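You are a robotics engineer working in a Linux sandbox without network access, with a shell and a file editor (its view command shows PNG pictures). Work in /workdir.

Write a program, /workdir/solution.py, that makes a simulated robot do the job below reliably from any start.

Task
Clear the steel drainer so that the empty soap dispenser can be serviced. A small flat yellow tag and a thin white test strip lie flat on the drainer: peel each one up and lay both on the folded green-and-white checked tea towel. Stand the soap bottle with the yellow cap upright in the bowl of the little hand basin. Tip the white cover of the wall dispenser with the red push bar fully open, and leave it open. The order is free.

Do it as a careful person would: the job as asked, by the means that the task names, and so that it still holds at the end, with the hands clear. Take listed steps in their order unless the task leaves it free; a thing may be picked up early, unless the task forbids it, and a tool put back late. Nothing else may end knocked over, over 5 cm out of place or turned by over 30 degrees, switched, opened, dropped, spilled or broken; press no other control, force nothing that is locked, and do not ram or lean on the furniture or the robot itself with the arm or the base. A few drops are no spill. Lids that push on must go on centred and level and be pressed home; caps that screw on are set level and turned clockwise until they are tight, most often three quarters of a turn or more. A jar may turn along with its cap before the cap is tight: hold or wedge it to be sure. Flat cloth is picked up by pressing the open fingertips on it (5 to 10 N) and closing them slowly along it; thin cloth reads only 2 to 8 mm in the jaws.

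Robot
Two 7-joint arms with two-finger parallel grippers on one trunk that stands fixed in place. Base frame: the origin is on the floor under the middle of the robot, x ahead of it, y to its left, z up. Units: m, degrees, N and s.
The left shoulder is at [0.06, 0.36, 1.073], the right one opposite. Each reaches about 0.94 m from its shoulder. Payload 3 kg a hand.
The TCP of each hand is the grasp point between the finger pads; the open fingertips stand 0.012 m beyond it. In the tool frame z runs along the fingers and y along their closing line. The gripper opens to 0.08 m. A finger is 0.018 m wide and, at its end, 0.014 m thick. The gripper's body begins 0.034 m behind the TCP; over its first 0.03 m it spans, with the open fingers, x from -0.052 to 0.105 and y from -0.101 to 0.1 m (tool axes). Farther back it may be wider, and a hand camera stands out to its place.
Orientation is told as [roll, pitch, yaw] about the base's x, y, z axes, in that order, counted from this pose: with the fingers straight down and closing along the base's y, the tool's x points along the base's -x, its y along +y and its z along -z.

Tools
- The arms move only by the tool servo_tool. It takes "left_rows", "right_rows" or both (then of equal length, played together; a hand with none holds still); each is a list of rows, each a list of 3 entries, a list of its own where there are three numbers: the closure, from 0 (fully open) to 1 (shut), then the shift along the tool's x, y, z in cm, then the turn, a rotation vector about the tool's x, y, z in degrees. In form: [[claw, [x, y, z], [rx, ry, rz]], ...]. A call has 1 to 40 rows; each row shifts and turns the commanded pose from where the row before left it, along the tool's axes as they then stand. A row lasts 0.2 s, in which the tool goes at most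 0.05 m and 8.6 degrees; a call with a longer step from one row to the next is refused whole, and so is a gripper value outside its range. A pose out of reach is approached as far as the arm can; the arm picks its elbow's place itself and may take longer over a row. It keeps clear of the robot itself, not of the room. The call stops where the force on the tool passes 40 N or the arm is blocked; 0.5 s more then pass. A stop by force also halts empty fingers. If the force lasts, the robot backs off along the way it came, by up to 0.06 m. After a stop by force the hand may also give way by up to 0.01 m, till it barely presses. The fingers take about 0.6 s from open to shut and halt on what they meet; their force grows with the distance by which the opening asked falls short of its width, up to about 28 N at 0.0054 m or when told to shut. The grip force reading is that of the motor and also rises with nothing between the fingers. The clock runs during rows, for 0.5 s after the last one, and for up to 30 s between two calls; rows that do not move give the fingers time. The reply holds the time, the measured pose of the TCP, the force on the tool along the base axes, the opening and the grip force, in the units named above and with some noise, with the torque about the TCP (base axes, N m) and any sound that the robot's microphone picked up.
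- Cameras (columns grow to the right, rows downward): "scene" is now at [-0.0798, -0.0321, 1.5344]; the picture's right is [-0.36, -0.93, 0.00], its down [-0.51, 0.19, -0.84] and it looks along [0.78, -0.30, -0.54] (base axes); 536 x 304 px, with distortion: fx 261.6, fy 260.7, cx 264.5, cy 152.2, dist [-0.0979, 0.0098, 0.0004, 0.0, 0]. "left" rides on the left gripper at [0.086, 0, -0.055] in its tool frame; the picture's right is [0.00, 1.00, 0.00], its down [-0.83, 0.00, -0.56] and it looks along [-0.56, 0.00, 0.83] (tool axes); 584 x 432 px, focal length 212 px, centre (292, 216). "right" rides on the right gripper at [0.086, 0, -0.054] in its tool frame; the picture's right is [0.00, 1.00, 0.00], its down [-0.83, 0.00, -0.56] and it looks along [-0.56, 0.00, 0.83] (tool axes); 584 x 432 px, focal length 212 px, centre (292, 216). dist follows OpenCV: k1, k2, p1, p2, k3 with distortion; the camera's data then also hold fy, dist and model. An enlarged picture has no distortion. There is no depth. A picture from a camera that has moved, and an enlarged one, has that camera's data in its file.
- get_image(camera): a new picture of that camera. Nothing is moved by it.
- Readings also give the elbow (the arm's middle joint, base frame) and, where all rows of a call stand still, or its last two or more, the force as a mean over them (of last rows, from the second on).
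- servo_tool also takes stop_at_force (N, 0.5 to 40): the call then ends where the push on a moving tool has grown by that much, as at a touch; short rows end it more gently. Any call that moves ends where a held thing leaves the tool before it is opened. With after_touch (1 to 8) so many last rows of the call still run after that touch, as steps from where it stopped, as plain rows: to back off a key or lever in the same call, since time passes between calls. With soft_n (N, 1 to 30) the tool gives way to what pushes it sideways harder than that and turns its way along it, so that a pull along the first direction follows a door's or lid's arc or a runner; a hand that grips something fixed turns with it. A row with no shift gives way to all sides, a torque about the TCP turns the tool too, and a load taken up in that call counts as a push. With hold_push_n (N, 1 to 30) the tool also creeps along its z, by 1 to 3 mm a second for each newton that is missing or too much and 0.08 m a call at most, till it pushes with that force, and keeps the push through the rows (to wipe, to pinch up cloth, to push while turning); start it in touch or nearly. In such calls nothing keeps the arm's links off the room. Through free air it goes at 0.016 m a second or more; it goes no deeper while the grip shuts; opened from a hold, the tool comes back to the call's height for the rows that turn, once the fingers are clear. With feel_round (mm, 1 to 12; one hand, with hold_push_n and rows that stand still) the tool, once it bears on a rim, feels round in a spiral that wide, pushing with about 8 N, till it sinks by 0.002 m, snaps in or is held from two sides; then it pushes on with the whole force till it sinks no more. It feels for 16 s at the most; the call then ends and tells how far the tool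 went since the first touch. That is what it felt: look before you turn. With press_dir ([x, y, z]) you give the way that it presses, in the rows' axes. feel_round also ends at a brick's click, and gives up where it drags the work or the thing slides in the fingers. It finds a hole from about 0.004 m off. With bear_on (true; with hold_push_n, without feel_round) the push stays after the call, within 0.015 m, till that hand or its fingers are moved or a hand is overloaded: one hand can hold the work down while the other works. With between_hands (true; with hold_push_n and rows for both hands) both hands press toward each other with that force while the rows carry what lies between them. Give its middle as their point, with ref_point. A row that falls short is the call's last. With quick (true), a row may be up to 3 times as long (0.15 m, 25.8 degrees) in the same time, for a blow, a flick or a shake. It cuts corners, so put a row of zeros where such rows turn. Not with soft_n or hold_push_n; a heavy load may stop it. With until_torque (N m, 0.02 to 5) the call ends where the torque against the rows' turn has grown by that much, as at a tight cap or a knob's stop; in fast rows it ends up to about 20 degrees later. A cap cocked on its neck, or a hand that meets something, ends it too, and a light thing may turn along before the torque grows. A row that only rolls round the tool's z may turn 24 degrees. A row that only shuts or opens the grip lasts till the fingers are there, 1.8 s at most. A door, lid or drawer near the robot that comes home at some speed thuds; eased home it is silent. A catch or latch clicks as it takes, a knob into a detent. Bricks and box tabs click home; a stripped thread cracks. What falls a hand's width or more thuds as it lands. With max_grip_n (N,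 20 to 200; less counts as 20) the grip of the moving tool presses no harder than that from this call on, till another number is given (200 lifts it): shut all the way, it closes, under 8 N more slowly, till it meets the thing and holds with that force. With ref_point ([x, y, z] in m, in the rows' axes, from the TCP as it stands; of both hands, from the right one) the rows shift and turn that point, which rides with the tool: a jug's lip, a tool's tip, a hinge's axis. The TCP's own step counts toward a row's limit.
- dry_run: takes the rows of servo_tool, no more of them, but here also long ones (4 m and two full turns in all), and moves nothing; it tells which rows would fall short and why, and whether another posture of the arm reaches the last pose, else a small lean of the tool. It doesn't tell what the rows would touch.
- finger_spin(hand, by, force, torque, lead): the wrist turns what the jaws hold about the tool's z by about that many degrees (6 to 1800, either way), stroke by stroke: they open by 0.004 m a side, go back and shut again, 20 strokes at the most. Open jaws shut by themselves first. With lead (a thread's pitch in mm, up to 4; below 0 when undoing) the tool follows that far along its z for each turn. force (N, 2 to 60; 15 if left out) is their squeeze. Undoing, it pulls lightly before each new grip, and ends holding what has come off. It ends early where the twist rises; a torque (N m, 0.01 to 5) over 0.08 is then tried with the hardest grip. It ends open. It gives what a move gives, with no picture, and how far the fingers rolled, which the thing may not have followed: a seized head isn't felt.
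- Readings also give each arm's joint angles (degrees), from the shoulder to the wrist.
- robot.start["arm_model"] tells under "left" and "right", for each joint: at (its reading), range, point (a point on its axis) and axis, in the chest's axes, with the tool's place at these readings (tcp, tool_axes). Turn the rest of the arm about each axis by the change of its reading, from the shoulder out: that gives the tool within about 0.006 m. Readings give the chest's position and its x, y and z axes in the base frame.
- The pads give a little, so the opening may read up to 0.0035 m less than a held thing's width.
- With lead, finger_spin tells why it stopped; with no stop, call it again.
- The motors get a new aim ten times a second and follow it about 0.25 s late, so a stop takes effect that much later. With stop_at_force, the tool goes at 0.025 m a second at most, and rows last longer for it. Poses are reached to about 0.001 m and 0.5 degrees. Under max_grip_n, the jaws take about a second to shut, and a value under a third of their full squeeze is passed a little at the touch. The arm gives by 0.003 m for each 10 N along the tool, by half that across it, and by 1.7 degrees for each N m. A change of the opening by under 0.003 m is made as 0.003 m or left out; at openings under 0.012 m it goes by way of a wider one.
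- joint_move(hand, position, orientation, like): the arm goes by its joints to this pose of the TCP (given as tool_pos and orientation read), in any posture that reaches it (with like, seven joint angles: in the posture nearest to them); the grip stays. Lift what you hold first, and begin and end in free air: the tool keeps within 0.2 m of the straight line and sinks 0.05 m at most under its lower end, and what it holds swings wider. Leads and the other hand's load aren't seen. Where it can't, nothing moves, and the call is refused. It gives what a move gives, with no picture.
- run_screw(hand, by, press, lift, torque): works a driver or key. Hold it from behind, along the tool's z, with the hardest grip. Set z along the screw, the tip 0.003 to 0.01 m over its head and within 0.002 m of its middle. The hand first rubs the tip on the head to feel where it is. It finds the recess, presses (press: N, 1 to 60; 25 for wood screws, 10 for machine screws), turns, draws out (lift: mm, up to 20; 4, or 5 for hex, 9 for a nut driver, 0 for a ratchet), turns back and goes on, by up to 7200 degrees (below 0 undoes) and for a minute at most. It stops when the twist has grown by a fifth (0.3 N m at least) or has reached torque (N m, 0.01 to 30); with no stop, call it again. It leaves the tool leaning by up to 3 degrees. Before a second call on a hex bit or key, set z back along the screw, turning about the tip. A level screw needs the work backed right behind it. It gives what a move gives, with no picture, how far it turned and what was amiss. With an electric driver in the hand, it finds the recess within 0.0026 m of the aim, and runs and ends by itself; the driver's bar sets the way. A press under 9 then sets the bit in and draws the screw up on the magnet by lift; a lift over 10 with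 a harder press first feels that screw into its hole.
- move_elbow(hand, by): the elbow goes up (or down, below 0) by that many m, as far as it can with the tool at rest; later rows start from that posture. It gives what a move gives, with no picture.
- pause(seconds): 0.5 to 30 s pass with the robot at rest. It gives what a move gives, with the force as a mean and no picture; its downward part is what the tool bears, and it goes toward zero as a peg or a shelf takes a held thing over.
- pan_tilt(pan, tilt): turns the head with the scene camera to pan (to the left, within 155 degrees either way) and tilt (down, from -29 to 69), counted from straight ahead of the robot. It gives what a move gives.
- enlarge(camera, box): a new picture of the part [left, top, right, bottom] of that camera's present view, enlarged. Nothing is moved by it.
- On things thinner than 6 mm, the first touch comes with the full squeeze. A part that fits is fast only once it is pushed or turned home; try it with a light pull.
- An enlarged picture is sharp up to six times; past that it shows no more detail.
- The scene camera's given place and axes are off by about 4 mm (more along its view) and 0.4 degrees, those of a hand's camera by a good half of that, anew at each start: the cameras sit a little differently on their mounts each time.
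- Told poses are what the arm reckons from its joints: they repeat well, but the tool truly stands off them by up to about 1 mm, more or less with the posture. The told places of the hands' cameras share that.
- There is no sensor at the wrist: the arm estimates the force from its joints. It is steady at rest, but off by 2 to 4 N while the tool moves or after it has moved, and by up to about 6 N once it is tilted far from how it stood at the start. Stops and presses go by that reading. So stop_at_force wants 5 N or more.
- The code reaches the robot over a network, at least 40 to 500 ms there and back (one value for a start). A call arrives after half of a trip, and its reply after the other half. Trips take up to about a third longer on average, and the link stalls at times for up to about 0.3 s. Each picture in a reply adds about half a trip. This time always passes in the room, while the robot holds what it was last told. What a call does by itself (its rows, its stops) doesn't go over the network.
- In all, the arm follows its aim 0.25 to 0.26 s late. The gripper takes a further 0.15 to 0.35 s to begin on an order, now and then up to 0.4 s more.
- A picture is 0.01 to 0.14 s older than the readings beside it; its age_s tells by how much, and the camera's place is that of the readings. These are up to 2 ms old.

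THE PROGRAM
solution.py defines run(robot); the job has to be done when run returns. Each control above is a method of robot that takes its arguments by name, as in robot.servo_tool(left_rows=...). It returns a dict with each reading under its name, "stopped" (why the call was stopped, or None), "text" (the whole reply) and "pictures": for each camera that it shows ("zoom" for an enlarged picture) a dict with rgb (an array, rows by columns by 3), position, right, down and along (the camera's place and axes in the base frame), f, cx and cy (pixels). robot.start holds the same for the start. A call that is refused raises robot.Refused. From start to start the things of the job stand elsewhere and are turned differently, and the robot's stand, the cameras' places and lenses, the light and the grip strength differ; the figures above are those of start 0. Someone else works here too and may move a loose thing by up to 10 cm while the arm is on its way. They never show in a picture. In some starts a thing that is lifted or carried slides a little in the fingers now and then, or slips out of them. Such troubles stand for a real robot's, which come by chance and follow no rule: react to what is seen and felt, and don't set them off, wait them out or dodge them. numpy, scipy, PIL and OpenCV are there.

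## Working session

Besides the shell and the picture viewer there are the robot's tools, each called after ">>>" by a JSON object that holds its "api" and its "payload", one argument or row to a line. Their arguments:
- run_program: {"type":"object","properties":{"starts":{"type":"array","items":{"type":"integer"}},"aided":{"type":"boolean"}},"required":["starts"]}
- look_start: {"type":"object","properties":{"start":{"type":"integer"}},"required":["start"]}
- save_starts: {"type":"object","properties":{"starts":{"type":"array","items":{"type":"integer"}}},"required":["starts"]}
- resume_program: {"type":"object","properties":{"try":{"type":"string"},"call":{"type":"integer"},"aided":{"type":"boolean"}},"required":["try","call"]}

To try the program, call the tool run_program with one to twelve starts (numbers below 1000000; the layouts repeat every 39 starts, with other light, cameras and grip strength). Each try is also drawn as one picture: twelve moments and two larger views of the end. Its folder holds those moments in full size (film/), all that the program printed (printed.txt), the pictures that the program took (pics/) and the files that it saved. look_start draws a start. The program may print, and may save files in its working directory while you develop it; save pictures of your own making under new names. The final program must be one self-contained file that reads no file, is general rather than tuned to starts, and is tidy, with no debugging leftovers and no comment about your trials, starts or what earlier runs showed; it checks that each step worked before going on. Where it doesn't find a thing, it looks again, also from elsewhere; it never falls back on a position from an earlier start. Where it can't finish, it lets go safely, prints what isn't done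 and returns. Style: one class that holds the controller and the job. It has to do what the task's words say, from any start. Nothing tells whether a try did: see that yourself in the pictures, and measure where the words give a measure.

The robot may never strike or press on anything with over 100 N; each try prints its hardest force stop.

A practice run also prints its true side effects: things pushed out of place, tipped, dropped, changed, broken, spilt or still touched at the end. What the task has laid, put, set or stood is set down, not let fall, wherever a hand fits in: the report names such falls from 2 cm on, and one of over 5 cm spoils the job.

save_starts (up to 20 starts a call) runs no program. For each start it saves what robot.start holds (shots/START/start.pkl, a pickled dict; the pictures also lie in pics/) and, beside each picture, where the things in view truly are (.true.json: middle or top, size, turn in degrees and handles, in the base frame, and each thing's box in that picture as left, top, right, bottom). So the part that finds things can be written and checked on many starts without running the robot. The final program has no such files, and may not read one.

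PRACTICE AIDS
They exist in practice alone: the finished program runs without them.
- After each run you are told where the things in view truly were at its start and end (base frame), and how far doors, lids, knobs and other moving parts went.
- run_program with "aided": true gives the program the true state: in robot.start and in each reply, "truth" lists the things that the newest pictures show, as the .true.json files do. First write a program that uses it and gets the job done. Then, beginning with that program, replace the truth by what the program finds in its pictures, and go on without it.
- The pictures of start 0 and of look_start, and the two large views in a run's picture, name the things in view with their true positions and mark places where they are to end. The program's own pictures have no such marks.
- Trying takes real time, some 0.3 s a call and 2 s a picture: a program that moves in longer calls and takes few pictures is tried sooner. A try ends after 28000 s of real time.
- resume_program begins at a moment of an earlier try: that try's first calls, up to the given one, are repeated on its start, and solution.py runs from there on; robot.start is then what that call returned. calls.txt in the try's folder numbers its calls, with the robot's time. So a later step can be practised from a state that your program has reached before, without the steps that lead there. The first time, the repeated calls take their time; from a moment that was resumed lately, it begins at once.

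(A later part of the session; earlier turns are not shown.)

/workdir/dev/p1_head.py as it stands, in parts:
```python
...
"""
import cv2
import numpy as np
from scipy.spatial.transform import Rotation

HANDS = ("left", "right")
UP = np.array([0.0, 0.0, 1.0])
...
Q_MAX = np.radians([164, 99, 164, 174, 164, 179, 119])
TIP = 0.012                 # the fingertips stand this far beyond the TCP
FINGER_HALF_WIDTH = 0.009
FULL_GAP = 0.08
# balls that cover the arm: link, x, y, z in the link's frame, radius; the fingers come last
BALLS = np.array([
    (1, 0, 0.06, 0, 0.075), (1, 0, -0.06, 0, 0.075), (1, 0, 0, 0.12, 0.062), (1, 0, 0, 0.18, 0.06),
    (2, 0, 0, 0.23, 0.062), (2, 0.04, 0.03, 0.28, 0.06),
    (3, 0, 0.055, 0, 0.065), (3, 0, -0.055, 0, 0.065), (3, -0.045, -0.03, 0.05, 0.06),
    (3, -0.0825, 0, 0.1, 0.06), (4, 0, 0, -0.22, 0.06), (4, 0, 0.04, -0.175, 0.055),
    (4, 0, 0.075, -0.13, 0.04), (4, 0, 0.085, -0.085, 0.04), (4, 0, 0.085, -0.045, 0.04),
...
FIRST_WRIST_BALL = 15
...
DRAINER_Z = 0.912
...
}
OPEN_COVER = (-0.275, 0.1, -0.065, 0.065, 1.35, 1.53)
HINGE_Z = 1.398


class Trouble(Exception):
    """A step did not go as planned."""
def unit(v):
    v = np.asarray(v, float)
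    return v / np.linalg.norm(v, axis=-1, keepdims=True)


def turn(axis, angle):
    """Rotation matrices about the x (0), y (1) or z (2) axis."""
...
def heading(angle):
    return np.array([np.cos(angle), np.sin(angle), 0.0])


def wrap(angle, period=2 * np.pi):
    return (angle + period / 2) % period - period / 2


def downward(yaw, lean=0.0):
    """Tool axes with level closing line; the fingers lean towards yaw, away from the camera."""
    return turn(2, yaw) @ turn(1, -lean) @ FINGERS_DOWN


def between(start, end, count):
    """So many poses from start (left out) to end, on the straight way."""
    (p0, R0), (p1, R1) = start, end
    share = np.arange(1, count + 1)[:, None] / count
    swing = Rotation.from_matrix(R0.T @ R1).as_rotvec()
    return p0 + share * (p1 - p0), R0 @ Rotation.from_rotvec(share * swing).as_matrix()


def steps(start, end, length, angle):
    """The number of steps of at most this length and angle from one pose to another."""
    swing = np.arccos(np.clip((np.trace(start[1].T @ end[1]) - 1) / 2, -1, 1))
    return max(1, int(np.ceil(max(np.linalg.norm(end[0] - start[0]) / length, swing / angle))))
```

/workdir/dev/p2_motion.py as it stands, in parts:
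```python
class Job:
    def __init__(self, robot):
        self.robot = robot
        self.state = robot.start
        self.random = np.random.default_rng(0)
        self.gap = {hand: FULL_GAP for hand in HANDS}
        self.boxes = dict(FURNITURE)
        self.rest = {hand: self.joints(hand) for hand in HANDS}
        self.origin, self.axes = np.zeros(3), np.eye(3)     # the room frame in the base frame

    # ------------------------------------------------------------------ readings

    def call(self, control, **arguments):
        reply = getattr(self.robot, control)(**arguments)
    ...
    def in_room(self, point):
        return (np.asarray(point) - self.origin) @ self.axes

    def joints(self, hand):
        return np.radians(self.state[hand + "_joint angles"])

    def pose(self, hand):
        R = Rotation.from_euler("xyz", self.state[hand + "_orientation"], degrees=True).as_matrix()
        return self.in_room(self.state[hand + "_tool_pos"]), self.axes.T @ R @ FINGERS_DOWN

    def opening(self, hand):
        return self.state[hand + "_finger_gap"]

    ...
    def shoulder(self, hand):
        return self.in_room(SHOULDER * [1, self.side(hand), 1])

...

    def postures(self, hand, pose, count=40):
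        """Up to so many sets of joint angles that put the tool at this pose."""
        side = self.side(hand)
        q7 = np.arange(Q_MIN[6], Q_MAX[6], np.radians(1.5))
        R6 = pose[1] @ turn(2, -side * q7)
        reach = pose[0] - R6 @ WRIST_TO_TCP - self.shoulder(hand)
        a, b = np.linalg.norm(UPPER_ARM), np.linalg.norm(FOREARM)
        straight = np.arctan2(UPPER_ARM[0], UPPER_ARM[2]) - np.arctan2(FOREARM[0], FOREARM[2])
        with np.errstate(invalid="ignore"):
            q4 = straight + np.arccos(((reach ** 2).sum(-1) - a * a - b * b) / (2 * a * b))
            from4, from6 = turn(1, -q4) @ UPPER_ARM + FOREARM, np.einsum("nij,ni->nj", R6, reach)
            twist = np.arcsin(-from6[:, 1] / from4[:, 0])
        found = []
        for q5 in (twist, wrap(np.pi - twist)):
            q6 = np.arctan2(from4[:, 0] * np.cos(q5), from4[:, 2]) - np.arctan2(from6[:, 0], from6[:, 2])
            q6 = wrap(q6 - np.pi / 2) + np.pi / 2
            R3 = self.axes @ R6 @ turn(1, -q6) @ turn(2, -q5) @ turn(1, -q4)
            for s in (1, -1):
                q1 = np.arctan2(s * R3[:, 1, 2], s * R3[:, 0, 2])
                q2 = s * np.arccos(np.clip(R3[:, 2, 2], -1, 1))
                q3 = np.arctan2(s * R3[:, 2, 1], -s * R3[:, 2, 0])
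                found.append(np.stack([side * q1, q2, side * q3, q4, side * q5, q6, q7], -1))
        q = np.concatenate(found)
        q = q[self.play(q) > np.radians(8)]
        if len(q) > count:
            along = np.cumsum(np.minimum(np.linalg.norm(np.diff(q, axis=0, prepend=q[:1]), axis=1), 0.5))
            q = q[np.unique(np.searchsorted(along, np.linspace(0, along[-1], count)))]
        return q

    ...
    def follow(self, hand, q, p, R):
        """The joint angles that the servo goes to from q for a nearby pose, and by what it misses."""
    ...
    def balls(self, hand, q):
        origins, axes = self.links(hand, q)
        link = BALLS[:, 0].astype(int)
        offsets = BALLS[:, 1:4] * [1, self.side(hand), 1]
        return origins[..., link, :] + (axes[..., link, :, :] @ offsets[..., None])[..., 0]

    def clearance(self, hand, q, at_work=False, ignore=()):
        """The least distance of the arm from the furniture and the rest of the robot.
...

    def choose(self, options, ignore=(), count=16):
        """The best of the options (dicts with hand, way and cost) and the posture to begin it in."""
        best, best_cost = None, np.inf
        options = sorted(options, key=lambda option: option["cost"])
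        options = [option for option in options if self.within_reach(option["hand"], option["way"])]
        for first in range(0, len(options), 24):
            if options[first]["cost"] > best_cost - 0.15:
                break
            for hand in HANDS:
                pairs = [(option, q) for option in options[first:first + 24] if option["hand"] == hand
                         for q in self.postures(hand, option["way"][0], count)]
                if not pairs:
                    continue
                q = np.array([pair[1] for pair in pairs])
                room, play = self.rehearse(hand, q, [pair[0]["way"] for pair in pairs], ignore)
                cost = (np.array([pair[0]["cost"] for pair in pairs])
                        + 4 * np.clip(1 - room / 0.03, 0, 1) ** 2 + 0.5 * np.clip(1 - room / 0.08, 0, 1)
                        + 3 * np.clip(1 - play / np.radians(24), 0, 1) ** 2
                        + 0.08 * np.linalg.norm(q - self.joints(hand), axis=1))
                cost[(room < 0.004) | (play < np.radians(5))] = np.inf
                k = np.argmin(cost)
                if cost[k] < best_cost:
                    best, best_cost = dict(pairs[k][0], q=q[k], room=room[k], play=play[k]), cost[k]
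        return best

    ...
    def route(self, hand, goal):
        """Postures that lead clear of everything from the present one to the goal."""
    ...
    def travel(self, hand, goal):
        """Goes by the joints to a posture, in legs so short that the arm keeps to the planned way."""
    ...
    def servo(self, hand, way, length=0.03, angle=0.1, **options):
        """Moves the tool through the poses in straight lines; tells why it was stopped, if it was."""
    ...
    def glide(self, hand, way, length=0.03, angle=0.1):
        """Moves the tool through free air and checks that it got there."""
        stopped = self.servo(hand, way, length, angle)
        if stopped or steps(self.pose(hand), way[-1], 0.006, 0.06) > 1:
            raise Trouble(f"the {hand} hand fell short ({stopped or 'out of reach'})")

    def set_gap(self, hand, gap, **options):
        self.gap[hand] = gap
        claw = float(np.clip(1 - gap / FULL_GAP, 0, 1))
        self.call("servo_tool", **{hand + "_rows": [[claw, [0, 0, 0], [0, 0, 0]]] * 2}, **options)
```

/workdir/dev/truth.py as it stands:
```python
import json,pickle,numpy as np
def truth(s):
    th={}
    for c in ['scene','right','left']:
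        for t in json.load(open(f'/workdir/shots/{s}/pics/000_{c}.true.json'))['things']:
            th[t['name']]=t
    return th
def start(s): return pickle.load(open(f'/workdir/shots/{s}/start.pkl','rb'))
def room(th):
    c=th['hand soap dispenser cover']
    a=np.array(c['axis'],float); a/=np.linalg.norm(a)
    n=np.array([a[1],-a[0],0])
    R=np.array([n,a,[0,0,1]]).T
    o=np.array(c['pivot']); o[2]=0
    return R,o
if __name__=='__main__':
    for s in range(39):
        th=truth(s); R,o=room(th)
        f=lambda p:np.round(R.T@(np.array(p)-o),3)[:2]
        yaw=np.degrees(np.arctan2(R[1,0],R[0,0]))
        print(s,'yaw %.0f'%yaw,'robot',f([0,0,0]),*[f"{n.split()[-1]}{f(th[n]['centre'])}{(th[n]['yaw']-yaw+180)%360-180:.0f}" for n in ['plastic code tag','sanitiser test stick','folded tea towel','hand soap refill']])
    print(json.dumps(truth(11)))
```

```bash
cd /workdir; python - <<'EOF'
s=open('dev/p1_head.py').read()
s=s.replace('''import cv2
import numpy as np
''','''from collections import Counter, namedtuple
from itertools import product

import cv2
import numpy as np
''')
s=s.replace('''FINGER_HALF_WIDTH = 0.009
''','''FINGER_HALF_WIDTH = 0.009
FINGER_THICKNESS = 0.014
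''')
s=s.replace('''OPEN_COVER = (-0.275, 0.1, -0.065, 0.065, 1.35, 1.53)
HINGE_Z = 1.398
''','''OPEN_COVER = (-0.275, 0.1, -0.065, 0.065, 1.152, 1.53)
DRAINER = (-0.673, -0.012, 0.178, 0.8)      # inside its rims: x from, x to, y from, y to
BASIN = (-0.26, -0.093, -0.25, 0.09)
BASIN_FLOOR = np.array([-0.169, -0.079, 0.78])
BASIN_APPROACH = ((-0.25, 0.13), (-0.235, -0.04))       # round the spout
HINGE = np.array([0.0, 0.0, 1.398])
BAR_EDGE = np.array([-0.088, 0.0, 1.153])   # the red bar's lower back edge, by which the cover is lifted
FULLY_OPEN = np.radians(85)

# ---- the loose things: length, width, height
SIZES = {"tag": (0.07, 0.04, 0.002), "strip": (0.16, 0.01, 0.004), "towel": (0.153, 0.153, 0.017),
         "bottle": (0.081, 0.055, 0.144)}
CAP_WIDTH, CAP_HEIGHT = 0.028, 0.017
TOWEL_Z = DRAINER_Z + SIZES["towel"][2]
CARRY = 0.035               # how high things are carried
LEANS = np.radians([0, -15, 15, -28, -40])
STEPS = {"bottle": "stand the soap bottle in the basin", "tag": "lay the tag on the towel",
         "strip": "lay the test strip on the towel", "cover": "tip the dispenser's cover open"}
TRIES = 6

Thing = namedtuple("Thing", "at yaw")       # the middle of its underside, the way of its long side
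''')
s+='''

def tips_below(lean):
    """How far the lowest edge of leaning fingers is under the TCP."""
    return TIP * np.cos(lean) + FINGER_HALF_WIDTH * abs(np.sin(lean))


def raised(pose, height, back=0.0):
    """The pose moved up, and back along the fingers."""
    return pose[0] + height * UP - back * pose[1][:, 2], pose[1]


def carried(pose, start, end):
    """The pose moved along with a thing that goes from start to end."""
    R = turn(2, end.yaw - start.yaw)
    return end.at + R @ (pose[0] - start.at), R @ pose[1]


def outline(thing, length, width):
    """Points round a level rectangle; thing.at may hold many places."""
    edge = [(u, v, 0) for u in np.linspace(-1, 1, 9) for v in (-1, 0, 1) if abs(u) == 1 or v]
    return thing.at[..., None, :] + (np.array(edge) * [length / 2, width / 2, 0]) @ turn(2, thing.yaw).T


def outside(points, thing, length, width):
    """How far points are outside a level rectangle; below zero they are inside."""
    over = np.abs((points - thing.at) @ turn(2, thing.yaw))[..., :2] - [length / 2, width / 2]
    return np.linalg.norm(np.maximum(over, 0), axis=-1) + np.minimum(over.max(-1), 0)


def fingerprints(thing, gap):
    """Points round the two fingertips that stand on either side of a thing."""
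    aside = (gap + FINGER_THICKNESS) / 2 * heading(thing.yaw + np.pi / 2)
    return np.concatenate([outline(Thing(thing.at + side * aside, thing.yaw), 2 * FINGER_HALF_WIDTH, FINGER_THICKNESS)
                           for side in (-1, 1)], -2)
'''
open('dev/p1_head.py','w').write(s)

s=open('dev/p2_motion.py').read()
s=s.replace('''        self.rest = {hand: self.joints(hand) for hand in HANDS}
''','''        self.rest = {hand: self.joints(hand) for hand in HANDS}
        self.busy = set(HANDS)      # the arms that are not at rest
        self.things = {}
        self.cover = 0.0            # how far the cover is open
        self.cramped = set()        # flat things that the fingers did not get down beside
''')
s=s.replace('''    def choose(self, options, ignore=(), count=16):
        """The best of the options (dicts with hand, way and cost) and the posture to begin it in."""
''','''    def choose(self, options, ignore=(), from_here=False):
        """The best of the options (dicts with hand, way and cost) and the posture to begin it in."""
''')
s=s.replace('''                         for q in self.postures(hand, option["way"][0], count)]
''','''                         for q in ([self.joints(hand)] if from_here else self.postures(hand, option["way"][0]))]
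''')
s=s.replace('def postures(self, hand, pose, count=40):','def postures(self, hand, pose, count=16):')
open('dev/p2_motion.py','w').write(s)
EOF
cat > dev/p4_job.py <<'EOF'

    # ------------------------------------------------------------------ resting and taking up work

    def choose_rests(self):
        """Finds postures in which the arms leave the work free and in the head's sight."""
        eye = self.in_room(self.robot.start["pictures"]["scene"]["position"])
        sights = np.array([(x, y, DRAINER_Z) for x in np.linspace(-0.67, -0.1, 5) for y in np.linspace(-0.2, 0.8, 9)]
                          + [(-0.1, y, z) for y in (-0.18, 0) for z in (1.18, 1.35, 1.5)]) - eye
        q = np.radians([(swing, -30, 0, 115, 0, 90, -30) for swing in range(-30, -141, -15)]
                       + [(swing, 25, 0, 100, 0, 60, -30) for swing in range(-90, -141, -15)])
        for hand in HANDS:
            centres = self.balls(hand, q) - eye
            along = np.clip(centres @ unit(sights).T, 0, None)
            beside = np.sqrt(np.abs((centres ** 2).sum(-1)[..., None] - along ** 2)) - BALLS[:, 4, None]
            cost = ((beside.min(1) < 0.03).sum(-1) + 100 * np.clip(0.1 - self.clearance(hand, q), 0, None)
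                    + 0.5 * np.linalg.norm(q - self.joints(hand), axis=1))
            self.rest[hand] = q[np.argmin(cost)]

    def park(self, hand):
        if hand in self.busy:
            self.travel(hand, self.rest[hand])
            self.busy.remove(hand)

    def take_up(self, plan, what):
        """Brings the hand of a plan to the beginning of its way."""
        if plan is None:
            raise Trouble(f"neither arm can {what}")
        hand = plan["hand"]
        self.park(HANDS[hand == "left"])
        self.busy.add(hand)
        self.travel(hand, plan["q"])
        self.set_gap(hand, plan["gap"])
        return hand

    def approach(self, name, planner):
        """Brings a hand close over a thing, following it by the hand's camera; gives the plan."""
        for _ in range(4):
            plan = planner()
            hand = self.take_up(plan, STEPS[name])
            planned = self.things[name]
            for height in (0.04, 0.025):
                seen = self.look_at(hand, name)
                grasp = carried(plan["way"][1], planned, seen)
                if steps(grasp, plan["way"][1], 0.03, 0.25) > 1:
                    break
                self.glide(hand, [raised(grasp, height)], 0.02)
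            else:
                return dict(plan, way=[grasp, raised(grasp, CARRY), *plan["way"][3:]])
            self.glide(hand, plan["way"][:1])
        raise Trouble(f"the {name} does not stay in place")

    def touch_down(self, hand, pose):
        """Lowers the tool gently to a touch; gives its height over the pose then, or None."""
        if not self.servo(hand, [raised(pose, -0.008)], 0.003, stop_at_force=5):
            return None
        return self.pose(hand)[0][2] - pose[0][2]

    def holds(self, hand, width):
        return self.gap[hand] == 0 and -0.005 < self.opening(hand) - width < 0.004

    def carry(self, hand, name, width, way):
        self.servo(hand, way, 0.02, 0.08)
        if not self.holds(hand, width):
            raise Trouble(f"the {name} is not in the fingers")
        if steps(self.pose(hand), way[-1], 0.008, 0.06) > 1:
            raise Trouble(f"the {hand} hand fell short with the {name}")

    def let_go(self, hand):
        """Sets down whatever the hand holds, and draws the hand out of the work."""
        if self.gap[hand] == 0 and self.opening(hand) > 0.004:
            self.servo(hand, [raised(self.pose(hand), -0.2)], 0.005, stop_at_force=5)
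            self.set_gap(hand, min(self.opening(hand) + 0.014, FULL_GAP))
        p, R = self.pose(hand)
        if R[2, 2] > -0.5:
            self.servo(hand, [raised((p, R), 0, max(p[0] + 0.33, 0))], 0.01)
        elif p[2] < 1.08:
            self.servo(hand, [raised((p, R), 1.08 - p[2])], 0.02)

    # ------------------------------------------------------------------ the bottle

    def plan_bottle(self):
        bottle, options = self.things["bottle"], []
        level = bottle.at[2] + CARRY
        stops = [np.array([x, y, level]) for x, y in BASIN_APPROACH if bottle.at[1] > y]
        for hand, yaw, lean, swing, aside in product(HANDS, np.radians(range(0, 360, 20)), LEANS,
                                                     np.radians([0, -35, -70, 35]), (-0.025, -0.055, 0.005)):
            height = SIZES["bottle"][2] - CAP_HEIGHT + tips_below(lean)
            grasp = bottle.at + height * UP, downward(yaw, lean)
            place = carried(grasp, bottle, Thing(BASIN_FLOOR + [0, aside, 0], bottle.yaw + swing))
            way = [raised(grasp, 0.06, 0.03), grasp, raised(grasp, CARRY),
                   *[(stop + height * UP, place[1]) for stop in stops], raised(place, level - BASIN_FLOOR[2]), place]
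            cost = abs(lean) + 0.2 * abs(swing + 0.4) + 8 * abs(aside + 0.025)
            options.append(dict(hand=hand, way=way, cost=cost, gap=0.07))
        return self.choose(options, ["bottle"])

    def move_bottle(self):
        plan = self.approach("bottle", self.plan_bottle)
        hand, (grasp, *over, place) = plan["hand"], plan["way"]
        if self.servo(hand, [grasp], 0.005, stop_at_force=8):
            raise Trouble("the fingers met something over the bottle")
        self.set_gap(hand, 0)
        self.carry(hand, "bottle", CAP_WIDTH, over[:1])
        self.carry(hand, "bottle", CAP_WIDTH, [*over[1:], raised(place, 0.03)])
        height = self.touch_down(hand, place)
        if height is None or height > 0.016:
            raise Trouble("the bottle did not meet the floor of the basin")
        self.set_gap(hand, 0.06)
        self.glide(hand, over[:-3:-1])

    # ------------------------------------------------------------------ the tag and the strip

    def on_towel(self, name):
        if name not in self.things or "towel" not in self.things:
            return False
        thing = self.things[name]
        over = outside(outline(thing, *SIZES[name][:2]), self.things["towel"], *SIZES["towel"][:2])
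        return over.max() < 0.025 and over.mean() < -0.015

    def room_for(self, points, name):
        """How far points on the drainer are from its rims and from the other things on it."""
        x, y = points[..., 0], points[..., 1]
        room = np.minimum.reduce([x - DRAINER[0], DRAINER[1] - x, y - DRAINER[2], DRAINER[3] - y])
        for other, thing in self.things.items():
            if other != name and not (other == "towel" and self.things[name].at[2] > TOWEL_Z - 0.005):
                room = np.minimum(room, outside(points, thing, *SIZES[other][:2]))
        return room.min(-1)

    def pinches(self, name, thing):
        """The best places along a flat thing for the fingers: shift, room round the fingers, cost."""
        length, width, _ = SIZES[name]
        shifts = np.array([0, -0.15, 0.15, -0.3, 0.3]) * length
        places = Thing(thing.at + shifts[:, None] * heading(thing.yaw), thing.yaw)
        room = self.room_for(fingerprints(places, width + 0.016), name)
        cost = 15 * np.abs(shifts) + 100 * np.clip(0.012 - room, 0, None)
        return [(shifts[k], room[k], cost[k]) for k in np.argsort(cost)[:3] if room[k] > 0]

    def spots(self, name, hand, shift):
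        """Places on the towel for a flat thing that is held so far along it, with their costs."""
        towel, (length, width, _) = self.things["towel"], SIZES[name]
        other = "strip" if name == "tag" else "tag"
        along, across = np.array(list(product(np.linspace(-0.03, 0.03, 7), np.linspace(-0.048, 0.048, 25)))).T
        for yaw in towel.yaw + np.radians(range(0, 360, 15)):
            at = towel.at + SIZES["towel"][2] * UP + np.stack([along, across, 0 * along], -1) @ turn(2, yaw).T
            held = at + shift * heading(yaw)
            edge = outline(Thing(at, yaw), length, width)
            over = outside(edge, towel, *SIZES["towel"][:2]).max(-1)
            cost = (50 * np.clip(over + (0.014 if name == "tag" else 0.004), 0, None) + 3 * np.hypot(along, across)
                    + 4 * np.clip(np.linalg.norm(held - self.shoulder(hand), axis=-1) - 0.75, 0, None))
            cost[over > (-0.004 if name == "tag" else 0.012)] = np.inf
            if self.on_towel(other):
                points = np.concatenate([edge, fingerprints(Thing(held, yaw), width + 0.01)], -2)
                apart = outside(points, self.things[other], *SIZES[other][:2]).min(-1)
                cost += np.where(apart > 0.004, 60 * np.clip(0.012 - apart, 0, None), np.inf)
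            else:
                cost += 80 * np.clip(0.016 + width / 2 - np.abs(across), 0, None)
            for half in (across < 0, across >= 0):
                k = np.argmin(np.where(half, cost, np.inf))
                if half[k] and cost[k] < np.inf:
                    yield Thing(at[k], yaw), cost[k]

    def ways_to_towel(self, grasp, thing, spots):
        """The ways on from a lifted flat thing to spots on the towel, with their costs."""
        for spot, cost in spots:
            place = carried(grasp, thing, spot)
            way = [raised(place, DRAINER_Z + CARRY - TOWEL_Z), place, raised(place, 0.04, 0.06)]
            yield way, cost + 0.15 * abs(wrap(spot.yaw - thing.yaw))

    def plan_flat(self, name):
        thing, options = self.things[name], []
        for hand, (shift, _, pinch_cost) in product(HANDS, self.pinches(name, thing)):
            spots = list(self.spots(name, hand, shift))
            for flip, lean in product((0, np.pi), LEANS):
                grasp = thing.at + shift * heading(thing.yaw) + tips_below(lean) * UP, downward(thing.yaw + flip, lean)
                start = [raised(grasp, 0.07, 0.03), grasp, raised(grasp, CARRY)]
                options += [dict(hand=hand, way=start + way, cost=cost + pinch_cost + abs(lean), shift=shift,
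                                 gap=SIZES[name][1] + 0.016) for way, cost in self.ways_to_towel(grasp, thing, spots)]
        return self.choose(options, self.passable())

    def passable(self):
        return [] if "bottle" in self.things and self.things["bottle"].at[1] > DRAINER[2] else ["bottle"]

    def move_flat(self, name):
        if name in self.cramped or not self.pinches(name, self.things[name]):
            self.slide(name)
        plan = self.approach(name, lambda: self.plan_flat(name))
        hand, (grasp, lifted, *onward), width = plan["hand"], plan["way"], SIZES[name][1]
        height = self.touch_down(hand, grasp)
        if height is None or height > 0.005:
            self.cramped.add(name)
            raise Trouble(f"the fingers did not get down beside the {name}")
        self.set_gap(hand, 0)
        thing = self.things.pop(name)
        self.carry(hand, name, width, [lifted])
        for _ in range(4):
            self.carry(hand, name, width, onward[:1])
            planned = self.things["towel"]
            towel = self.look_at(hand, "towel")
            spots = self.spots(name, hand, plan["shift"])
            best = self.choose([dict(hand=hand, way=[self.pose(hand), *way], cost=cost + steps(way[0], onward[0], 0.01, 0.1) / 20)
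                                for way, cost in self.ways_to_towel(grasp, thing, spots)], self.passable(), from_here=True)
            if best is None:
                raise Trouble(f"the {hand} hand cannot bring the {name} to the towel")
            onward = best["way"][1:]
            if np.linalg.norm(towel.at - planned.at) < 0.025:
                break
        self.carry(hand, name, width, onward[:1])
        height = self.touch_down(hand, onward[1])
        if height is None:
            raise Trouble(f"the {name} did not meet the towel")
        self.set_gap(hand, width + 0.01)
        self.servo(hand, [raised(self.pose(hand), 0.02), onward[2]], 0.02)

    def slide(self, name):
        """Draws a flat thing, under the shut fingertips, to where there is room to pinch it."""
        def plan():
            thing, options = self.things[name], []
            for angle in np.radians(range(0, 360, 30)):
                way_out = 0.035 * heading(angle)
                end = Thing(thing.at + way_out, thing.yaw)
                room = min(self.room_for(fingerprints(end, SIZES[name][1] + 0.016), name),
                           self.room_for(outline(end, *SIZES[name][:2]), name))
                for hand, flip, lean in product(HANDS, np.radians([0, 90, 180, 270]), LEANS[:3]):
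                    press = thing.at + (SIZES[name][2] + tips_below(lean)) * UP, downward(thing.yaw + flip, lean)
                    drawn = press[0] + way_out, press[1]
                    way = [raised(press, 0.07, 0.03), press, press, drawn, raised(drawn, 0.07, 0.03)]
                    options.append(dict(hand=hand, way=way, cost=60 * (0.04 - min(room, 0.04)) + abs(lean), gap=0))
            return self.choose(options, self.passable())

        self.cramped.discard(name)
        best = self.approach(name, plan)
        hand, (press, _, drawn, clear) = best["hand"], best["way"]
        if self.touch_down(hand, press) is None:
            raise Trouble(f"the fingers did not meet the {name}")
        p, R = self.pose(hand)
        self.servo(hand, [(np.append(drawn[0][:2], p[2]), R)], 0.004, hold_push_n=6)
        self.glide(hand, [raised(self.pose(hand), 0.02), clear])
        self.look_at(hand, name)

    # ------------------------------------------------------------------ the cover

    @staticmethod
    def hook(angle):
        """Where the TCP of level fingers is that bear the cover by its bar, at this opening."""
        return HINGE + turn(1, angle) @ (BAR_EDGE - HINGE) - [0.004 * np.sin(angle), 0, FINGER_HALF_WIDTH]

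    def cover_way(self, R, count):
        under = self.hook(self.cover) - (0.014 + 0.02 * np.sin(self.cover)) * UP
        arc = [self.hook(angle) for angle in np.linspace(self.cover, FULLY_OPEN, count)]
        return [(p, R) for p in (under - [0.13, 0, 0], under, *arc, arc[-1] - [0.09, 0, 0])]

    def plan_cover(self):
        options = []
        for hand, yaw, rise, roll in product(HANDS, np.radians([0, -12, 12, -24, 24]), np.radians([0, 8]),
                                             np.radians([0, -15, 15])):
            R = downward(yaw, np.pi / 2 + rise) @ turn(2, np.pi + roll)
            options.append(dict(hand=hand, way=self.cover_way(R, 4), cost=2 * (abs(yaw) + rise + abs(roll)), gap=0))
        return self.choose(options, ["soap dispenser", "cover"])

    def open_cover(self):
        plan = self.plan_cover()
        hand = self.take_up(plan, STEPS["cover"])
        self.refine_room(hand)
        before, under, *arc, _ = self.cover_way(plan["way"][0][1], 18)
        self.glide(hand, [before, raised(under, 0, 0.05)])
        if self.servo(hand, [under], 0.005, stop_at_force=8):
            raise Trouble("the fingers met something under the cover")
        self.boxes["cover"] = OPEN_COVER
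        if self.servo(hand, arc[:-1], 0.008):
            raise Trouble("the cover is stuck")
        self.servo(hand, [arc[-1], (self.hook(FULLY_OPEN + 0.05), arc[-1][1])], 0.002, stop_at_force=6)
        p, R = self.pose(hand)
        self.servo(hand, [(p - [0.025, 0, 0.001], R)], 0.003)
        self.glide(hand, [(p - [0.09, 0, 0], R)], 0.02)

    # ------------------------------------------------------------------ the job

    def work(self, name):
        missing = {name, "towel"} - set(self.things) if name in ("tag", "strip") else {name} - set(self.things)
        for lost in sorted(missing - {"cover"}):
            self.search(lost)
        if name not in self.undone():
            return
        if name == "bottle":
            self.move_bottle()
        elif name == "cover":
            self.open_cover()
        else:
            self.move_flat(name)

    def undone(self):
        bottle = self.things.get("bottle")
        done = {"bottle": bottle is not None and bottle.at[2] < BASIN_FLOOR[2] + 0.01,
                "tag": self.on_towel("tag"), "strip": self.on_towel("strip"),
                "cover": self.cover > FULLY_OPEN - np.radians(5)}
        return [name for name in STEPS if not done[name]]

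    def run(self):
        tries = Counter()
        try:
            self.find_room()
            self.choose_rests()
            while True:
                for hand in HANDS:
                    self.park(hand)
                self.survey()
                due = [name for name in self.undone() if tries[name] < TRIES]
                if not due:
                    break
                tries[due[0]] += 1
                try:
                    self.work(due[0])
                except (Trouble, self.robot.Refused) as trouble:
                    print(f"Trouble: {trouble}.")
                    for hand in self.busy:
                        self.let_go(hand)
        except (Trouble, self.robot.Refused) as trouble:
            print(f"Giving up: {trouble}.")
        for name in self.undone():
            print(f"Not done: {STEPS[name]}.")
        if not self.undone():
            print("The job is done.")
EOF
cat > dev/plancheck.py <<'EOF'
import sys,time,numpy as np
from truth import *
src=''.join(open(f'/workdir/dev/{f}').read() for f in ('p1_head.py','p2_motion.py','p4_job.py'))
exec(src)
np.set_printoptions(precision=3,suppress=True,linewidth=200)
class R: pass
def setq(j,h,q): j.state=dict(j.state); j.state[h+'_joint angles']=np.degrees(q).tolist()
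def endq(j,p):
    q=p['q'][None]; w=p['way']
    for a,b in zip(w,w[1:]):
        P,Rr=between(a,b,steps(a,b,0.02,0.1))
        for i in range(len(P)): q,_=j.follow(p['hand'],q,P[i:i+1],Rr[i:i+1])
    return q[0]
for s in map(int,sys.argv[1:]):
    r=R(); r.start=start(s); j=Job(r); th=truth(s); j.axes,j.origin=room(th); ry=np.arctan2(j.axes[1,0],j.axes[0,0])
    for k,n in dict(tag='plastic code tag',strip='sanitiser test stick',towel='folded tea towel',bottle='hand soap refill').items():
        p=j.in_room(th[n]['centre']); p[2]=0.912; j.things[k]=Thing(p,np.radians(th[n]['yaw'])-ry)
    j.boxes['bottle']=(-0.67,-0.02,0.16,0.8,0.9,1.06)
    j.choose_rests(); out=f"{s:2d} rest {np.degrees(j.rest['left'][:2]).round()} {np.degrees(j.rest['right'][:2]).round()}"
    for h in HANDS:
        try: n=len(j.route(h,j.rest[h]))
        except Trouble: n='X'
        out+=f' {n}'; setq(j,h,j.rest[h])
    for name in STEPS:
        t0=time.time()
        if name in('tag','strip') and not j.pinches(name,j.things[name]):
            out+=' CRAMPED'; t=j.things[name]; j.things[name]=Thing(t.at+[0.025,0.025,0],t.yaw)
        p=j.plan_bottle() if name=='bottle' else j.plan_cover() if name=='cover' else j.plan_flat(name)
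        if p is None: out+=f' | {name} NONE {time.time()-t0:.0f}s'; 
        else:
            h=p['hand']; Rr=p['way'][1][1]
            out+=f" | {name} {h[0]} c{p['cost']:.1f} l{np.degrees(np.arcsin(Rr[2,0])):.0f} r{1000*p['room']:.0f} p{np.degrees(p['play']):.0f} {time.time()-t0:.0f}s"
            try: n1=len(j.route(h,p['q']))
            except Trouble: n1='X'
            if name=='bottle': p=dict(p,way=p['way']+p['way'][-2:-4:-1])
            setq(j,h,endq(j,p))
        if name=='bottle': j.things['bottle']=Thing(BASIN_FLOOR,0); j.boxes.pop('bottle')
        elif name=='cover': j.boxes['cover']=OPEN_COVER
        elif p:
            g,pl=p['way'][1],p['way'][4]; Rz=pl[1]@g[1].T; t=j.things[name]
            j.things[name]=Thing(pl[0]+Rz@(t.at-g[0]),t.yaw+np.arctan2(Rz[1,0],Rz[0,0]))
            out+=' o%.0f'%(1000*outside(outline(j.things[name],*SIZES[name][:2]),j.things['towel'],0.153,0.153).max())+('' if j.on_towel(name) else ' OFF')
        if p:
            try: n2=len(j.route(h,j.rest[h]))
            except Trouble: n2='X'
            out+=f' {n1}{n2}'; setq(j,h,j.rest[h])
    print(out,flush=True)
EOF
cd dev; export OMP_NUM_THREADS=1 OPENBLAS_NUM_THREADS=1; (timeout 500 python plancheck.py 0 1 2 3 5 7 > /tmp/a.txt 2>&1 &  timeout 500 python plancheck.py 17 27 31 35 37 9 > /tmp/b.txt 2>&1; wait); cat /tmp/a.txt /tmp/b.txt
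```

```text
 0 rest [-30. -30.] [-135.   25.] 2 X | bottle r c0.3 l-15 r17 p18 2s XX | tag r c0.1 l0 r43 p21 1s o-16 XX | strip l c1.0 l15 r44 p22 1s o2 32 | cover r c0.0 l90 r19 p29 0s XX
 1 rest [-30. -30.] [-135.   25.] 2 X | bottle r c0.7 l-15 r17 p15 9s X5 | tag r c0.7 l28 r28 p13 9s o-16 65 | strip r c0.3 l0 r39 p23 1s o-3 56 | cover r c1.6 l73 r13 p10 0s 44
 2 rest [-135.   25.] [-30. -30.] X 2 | bottle l c0.3 l-15 r17 p26 15s X4 | tag l c0.5 l15 r44 p23 7s o-16 23 | strip l c0.2 l0 r44 p24 1s o-3 33 | cover l c0.9 l75 r19 p27 0s 34
 3 rest [-30. -30.] [-135.   25.] 2 5 | bottle r c0.3 l-15 r17 p31 12s 54 | tag r c1.5 l28 r40 p23 1s o-20 66 | strip l c1.1 l15 r44 p27 1s o-4 22 | cover r c0.4 l90 r18 p21 0s 44
 5 rest [-30. -30.] [-135.   25.] 2 3 | bottle r c0.3 l-15 r17 p38 5s 54 | tag r c1.5 l28 r28 p18 1s o-20 45 | strip r c2.2 l40 r22 p22 0s o3 44 | cover r c0.0 l90 r19 p15 0s 43
 7 rest [-30. -30.] [-120.   25.] 2 3 | bottle r c0.3 l-15 r17 p29 5s 43 | tag l c0.1 l0 r44 p59 1s o-16 33 | strip l c0.3 l0 r44 p22 1s o-3 53 | cover r c0.4 l90 r18 p31 0s 43
17 rest [-135.   25.] [-30. -30.] X 2 | bottle l c0.3 l-15 r17 p29 12s X4 | tag l c0.1 l0 r44 p21 1s o-20 23 | strip l c1.0 l40 r22 p17 4s o-3 33 | cover l c0.0 l90 r19 p17 0s 34
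27 rest [-30. -30.] [-135.   25.] 2 4 | bottle r c0.3 l-15 r17 p35 4s 54 CRAMPED | tag l c0.3 l0 r32 p37 1s o-20 22 | strip l c0.6 l15 r32 p40 1s o-3 22 | cover r c0.0 l90 r19 p24 0s 54
31 rest [-30. -30.] [-135.   25.] 2 3 | bottle r c0.3 l-15 r17 p35 11s 65 CRAMPED | tag r c1.6 l0 r32 p23 0s o-16 65 | strip r c0.9 l15 r33 p21 1s o-1 56 | cover r c0.0 l90 r19 p24 0s 55
35 rest [-30. -30.] [-135.   25.] 2 4 | bottle r c0.3 l-15 r17 p24 14s 54 | tag r c0.7 l0 r32 p21 1s o-16 56 | strip r c1.1 l15 r34 p23 1s o4 57 | cover r c0.0 l90 r19 p17 0s 64
37 rest [-30. -30.] [-135.   25.] 2 4 | bottle r c0.3 l-15 r17 p32 15s 44 | tag r c1.6 l40 r22 p20 1s o-20 45 | strip r c2.3 l40 r33 p21 0s o3 65 | cover r c0.4 l90 r18 p21 0s 54
 9 rest [-135.   25.] [-45. -30.] 2 2 | bottle l c0.3 l-15 r17 p20 7s 23 | tag l c0.8 l0 r32 p30 1s o-16 23 | strip l c0.5 l15 r44 p20 2s o-3 33 | cover r c0.0 l90 r19 p21 0s 23
```

```bash
cd /workdir/dev; python - <<'EOF'
s=open('p4_job.py').read()
a=s.index('    def choose_rests'); b=s.index('    def park')
s=s[:a]+'''    def choose_rests(self):
        """Finds postures in which the arms leave the work free and in the head's sight."""
        eye = self.in_room(self.robot.start["pictures"]["scene"]["position"])
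        work = np.array([*product(np.linspace(*DRAINER[:2], 5), np.linspace(*DRAINER[2:], 5), [DRAINER_Z]),
                         *product(BASIN[:2], BASIN[2:], [DRAINER_Z]),
                         *[self.hook(angle) for angle in np.linspace(0, FULLY_OPEN, 4)]])
        q = np.radians([(swing, tilt, 0, bend, 0, min(180 - tilt - bend, 140), -30)
                        for swing, tilt, bend in product(range(-135, 16, 15), range(-60, 31, 15), range(60, 141, 15))])
        for hand in HANDS:
            centres = self.balls(hand, q) - eye
            along = np.clip(centres @ unit(work - eye).T, 0, None)
            beside = np.sqrt(np.abs((centres ** 2).sum(-1)[..., None] - along ** 2)) - BALLS[:, 4, None]
            apart = np.linalg.norm(centres[:, FIRST_WRIST_BALL:, None, :2] - (work - eye)[:, :2], axis=-1).min((1, 2))
            cost = ((beside.min(1) < 0.025).sum(-1) + 100 * np.clip(0.08 - self.clearance(hand, q), 0, None)
                    + 10 * np.clip(0.2 - apart, 0, None) + 0.6 * np.linalg.norm(q - np.radians(READY), axis=1))
            self.rest[hand] = q[np.argmin(cost)]

'''+s[b:]
open('p4_job.py','w').write(s)
s=open('p1_head.py').read()
s=s.replace('''TIP = 0.012 ''','''READY = (-15, -15, 0, 100, 0, 95, -30)      # a posture from which the work is near
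TIP = 0.012 ''')
open('p1_head.py','w').write(s)
EOF
cat > restcheck.py <<'EOF'
import sys,time,numpy as np
from truth import *
src=''.join(open(f'/workdir/dev/{f}').read() for f in ('p1_head.py','p2_motion.py','p4_job.py'))
exec(src)
np.set_printoptions(precision=3,suppress=True,linewidth=200)
class R: pass
def setq(j,h,q): j.state=dict(j.state); j.state[h+'_joint angles']=np.degrees(q).tolist()
for s in range(39):
    r=R(); r.start=start(s); j=Job(r); th=truth(s); j.axes,j.origin=room(th); ry=np.arctan2(j.axes[1,0],j.axes[0,0])
    j.boxes['bottle']=(-0.67,-0.02,0.16,0.8,0.9,1.06)
    j.choose_rests(); out=f"{s:2d} {np.degrees(ry):.0f} {j.in_room([0,0,0])[:2]}"
    for h in HANDS:
        t0=time.time()
        try: n=len(j.route(h,j.rest[h]))
        except Trouble: n='X'
        out+=f" | {np.degrees(j.joints(h)).round().astype(int)} c{j.clearance(h,j.joints(h)[None])[0]:.3f} -> {np.degrees(j.rest[h][[0,1,3]]).round().astype(int)} c{j.clearance(h,j.rest[h][None])[0]:.3f} n{n} {time.time()-t0:.1f}s"; setq(j,h,j.rest[h])
    print(out,flush=True)
EOF
export OMP_NUM_THREADS=1; timeout 500 python restcheck.py
```

```text
 0 -45 [-0.938 -0.092] | [ 1 -6  0 90  0 95  0] c0.192 -> [-15 -15 105] c0.172 n2 0.0s | [  5 -24   6  69   3 136  12] c0.052 -> [-30 -45  90] c0.082 n2 0.0s
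 1 -45 [-0.937  0.209] | [ 1 -6 -1 90  0 95  0] c0.192 -> [-15 -15 105] c0.172 n2 0.0s | [  9 -27   3  71   2 136  12] c0.055 -> [ 15 -60  75] c0.061 n2 0.0s
 2 45 [-1.087 -0.042] | [-71 -15 -11  60  -4 134 -85] c0.029 -> [-105  -60   60] c-0.003 nX 2.7s | [ 0 -6  0 90  0 95  0] c0.192 -> [-15 -15 105] c0.172 n2 0.0s
 3 -45 [-0.987  0.058] | [ 0 -6  0 90  0 95  0] c0.192 -> [-15 -15 105] c0.172 n2 0.0s | [  7 -28   3  71   2 136  11] c0.118 -> [-15 -45  75] c0.088 n2 0.0s
 4 -45 [-0.937  0.008] | [ 1 -6 -1 90  0 95  0] c0.192 -> [-15 -15 105] c0.172 n2 0.0s | [ 20 -36   4  75   3 141  25] c0.050 -> [-30 -45  90] c0.082 n2 0.0s
 5 -45 [-1.137  0.008] | [ 0 -6  0 90  0 95  0] c0.192 -> [-15 -15 105] c0.172 n2 0.0s | [  6 -29   3  72   2 137  10] c0.144 -> [-30 -45  90] c0.084 n2 0.0s
 6 -45 [-0.937 -0.192] | [ 42   6   5  34  -1 140  47] c0.049 -> [-15 -15 105] c0.172 n2 0.0s | [ 25 -21   6  66   3 135  34] c0.031 -> [-60 -15  60] c0.075 nX 3.5s
 7 -0 [-0.937  0.208] | [ 40  -8   2  54   0 135  42] c0.037 -> [  0 -60  75] c0.099 n2 0.0s | [ 30 -12   8  57   2 134  39] c0.124 -> [-15 -30 105] c0.116 n2 0.0s
 8 -45 [-0.887  0.058] | [ 1 -6 -1 90  0 95  0] c0.192 -> [-30 -15 105] c0.182 n2 0.0s | [  3 -31   2  73   2 138   7] c0.035 -> [-105  -15   90] c0.089 nX 3.7s
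 9 -0 [-0.937 -0.092] | [  5 -30   2  72   2 137   9] c0.127 -> [  0 -60  75] c0.099 n2 0.0s | [ 4 -6 -4 90  0 95  0] c0.049 -> [-15 -15  90] c0.115 n2 0.0s
10 -0 [-0.937  0.308] | [ 27   4  23  37  -2 139  48] c0.021 -> [  0 -60  75] c0.099 n2 0.0s | [ 15 -17  15  62   6 134  33] c0.114 -> [-15 -30 105] c0.128 n2 0.0s
11 -0 [-0.887  0.058] | [ 22 -22   8  67   4 135  32] c0.060 -> [  0 -60  60] c0.083 n2 0.0s | [ 1 -6 -1 90  0 95  0] c0.049 -> [-15 -30 105] c0.103 n2 0.0s
12 -0 [-0.987  0.158] | [ 36 -10   4  56   1 134  41] c0.025 -> [  0 -60  90] c0.090 n2 0.0s | [ 22  -8  16  52   3 135  40] c0.123 -> [-15 -15  90] c0.117 n2 0.0s
13 -0 [-0.937  0.208] | [ 31  -8   9  53   2 135  41] c0.054 -> [  0 -60  75] c0.099 n2 0.0s | [ 27 -15   8  61   3 134  37] c0.124 -> [-15 -30 105] c0.116 n2 0.0s
14 -45 [-0.937 -0.192] | [ 3 -6 -3 90  0 95  0] c0.193 -> [-15 -15 105] c0.172 n2 0.0s | [ 25 -22   6  67   3 135  33] c0.031 -> [-60 -15  60] c0.075 nX 3.5s
15 -45 [-0.937  0.108] | [-2 -6  2 90  0 95  0] c0.191 -> [-15 -15 105] c0.172 n2 0.0s | [  6 -27   4  70   3 136  11] c0.106 -> [-15 -45  75] c0.088 n2 0.0s
16 -45 [-0.887  0.058] | [ 1 -6 -1 90  0 95  0] c0.192 -> [-30 -15 105] c0.182 n2 0.0s | [  6 -29   3  72   2 137  10] c0.036 -> [-105  -15   90] c0.089 nX 3.5s
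17 45 [-1.137  0.008] | [-74 -15  -9  60  -3 134 -85] c0.067 -> [-105  -60   60] c0.044 nX 3.8s | [ 0 -6  0 90  0 95  0] c0.192 -> [-15 -15 105] c0.172 n2 0.0s
18 -0 [-0.887 -0.142] | [  7 -21   4  60   2 141  12] c0.075 -> [  0 -60  60] c0.083 n2 0.0s | [ 3 -6 -3 90  0 95  0] c0.049 -> [-15 -15  90] c0.115 n2 0.0s
19 -45 [-0.887  0.058] | [ 1 -6 -1 90  0 95  0] c0.192 -> [-30 -15 105] c0.182 n2 0.0s | [  6 -29   3  72   2 137   9] c0.035 -> [-105  -15   90] c0.089 nX 3.5s
20 -0 [-0.937  0.208] | [ 30  -4  13  48   1 136  43] c-0.012 -> [  0 -60  75] c0.099 n2 0.0s | [ 35  -6   7  51   1 135  43] c0.126 -> [-15 -30 105] c0.116 n2 0.0s
21 -0 [-0.937  0.408] | [  5 -27  -4 111  -2  96   2] c0.060 -> [  0 -60  75] c0.099 n2 0.0s | [ 18 -23   9  67   5 135  30] c0.116 -> [-30 -15  90] c0.112 n2 0.0s
22 -0 [-0.937  0.108] | [ 26 -18   7  63   3 134  36] c0.027 -> [  0 -60  75] c0.099 n2 0.0s | [ 38   5  10  36  -1 139  47] c0.126 -> [-15 -30 105] c0.116 n2 0.0s
23 -0 [-0.937  0.008] | [ 25 -24   5  69   3 136  32] c0.079 -> [  0 -60  75] c0.099 n2 0.0s | [ 36   1  10  41   0 138  46] c0.126 -> [-15 -15  90] c0.115 n2 0.0s
24 -0 [-0.937  0.308] | [ 49   8  -3  31   1 141  46] c0.028 -> [  0 -60  75] c0.099 n2 0.0s | [ 28 -19   6  64   3 134  36] c0.125 -> [-15 -30 105] c0.128 n2 0.0s
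25 -0 [-0.937  0.408] | [  0 -27   0 111   0  96   0] c0.060 -> [  0 -60  75] c0.099 n2 0.0s | [  7 -21   2  58   2 144  11] c0.146 -> [-30 -15  90] c0.112 n2 0.0s
26 -0 [-0.987  0.158] | [ 37 -14   3  59   1 134  40] c0.044 -> [  0 -60  90] c0.090 n2 0.0s | [ 22  -8  16  53   3 135  40] c0.122 -> [-15 -15  90] c0.117 n2 0.0s
27 -45 [-0.987 -0.042] | [ 0 -6  0 90  0 95  0] c0.192 -> [-15 -15 105] c0.172 n2 0.0s | [  8 -27   3  71   2 136  12] c0.099 -> [-15 -45  90] c0.114 n2 0.0s
28 -0 [-0.937  0.008] | [ 24 -23   6  67   4 135  32] c0.108 -> [  0 -60  75] c0.099 n2 0.0s | [ 1 -6 -1 90  0 95  0] c0.049 -> [-15 -15  90] c0.115 n2 0.0s
29 -0 [-0.887 -0.042] | [ 24 -24   6  69   3 136  32] c0.058 -> [  0 -60  60] c0.083 n2 0.0s | [ 3 -6 -3 90  0 95  0] c0.049 -> [-15 -15  90] c0.115 n2 0.0s
30 -45 [-0.937  0.209] | [ 1 -6 -1 90  0 95  0] c0.192 -> [-15 -15 105] c0.172 n2 0.0s | [  5 -31   2  73   1 138   8] c0.052 -> [ 15 -60  75] c0.061 n2 0.0s
31 -45 [-0.987 -0.042] | [ 1 -6 -1 90  0 95  0] c0.192 -> [-15 -15 105] c0.172 n2 0.0s | [ -2 -32   3  74   3 138   3] c0.106 -> [-15 -45  90] c0.114 n2 0.0s
32 -45 [-0.937  0.209] | [ 1 -6 -1 90  0 95  0] c0.192 -> [-15 -15 105] c0.172 n2 0.0s | [  5 -30   3  72   2 137   9] c0.052 -> [ 15 -60  75] c0.061 n2 0.0s
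33 -45 [-0.887  0.058] | [ 0 -6  0 90  0 95  0] c0.192 -> [-30 -15 105] c0.182 n2 0.0s | [  6 -29   3  72   2 137   9] c0.035 -> [-105  -15   90] c0.089 nX 3.6s
34 -0 [-0.887  0.058] | [ 17 -22  10  66   6 135  30] c0.065 -> [  0 -60  60] c0.083 n2 0.0s | [ 42  -2   2  46   0 136  44] c0.126 -> [-15 -30 105] c0.103 n2 0.0s
35 -45 [-0.937  0.008] | [ 2 -6 -1 90  0 96  0] c0.192 -> [-15 -15 105] c0.172 n2 0.0s | [ 12 -27   1  71   1 136  13] c0.052 -> [-30 -45  90] c0.082 n2 0.0s
36 -0 [-0.937  0.008] | [ 27 -18   6  64   3 134  36] c0.025 -> [  0 -60  75] c0.099 n2 0.0s | [ 49  11  -4  26   1 143  47] c0.122 -> [-15 -15  90] c0.115 n2 0.0s
37 -45 [-0.987  0.058] | [ 1 -6 -1 90  0 95  0] c0.192 -> [-15 -15 105] c0.172 n2 0.0s | [  1 -33   2  74   2 139   4] c0.120 -> [-15 -45  75] c0.088 n2 0.0s
38 -45 [-0.937  0.209] | [ 1 -6 -1 90  0 95  0] c0.192 -> [-15 -15 105] c0.172 n2 0.0s | [  5 -30   2  73   2 138   8] c0.052 -> [ 15 -60  75] c0.061 n2 0.0s
```

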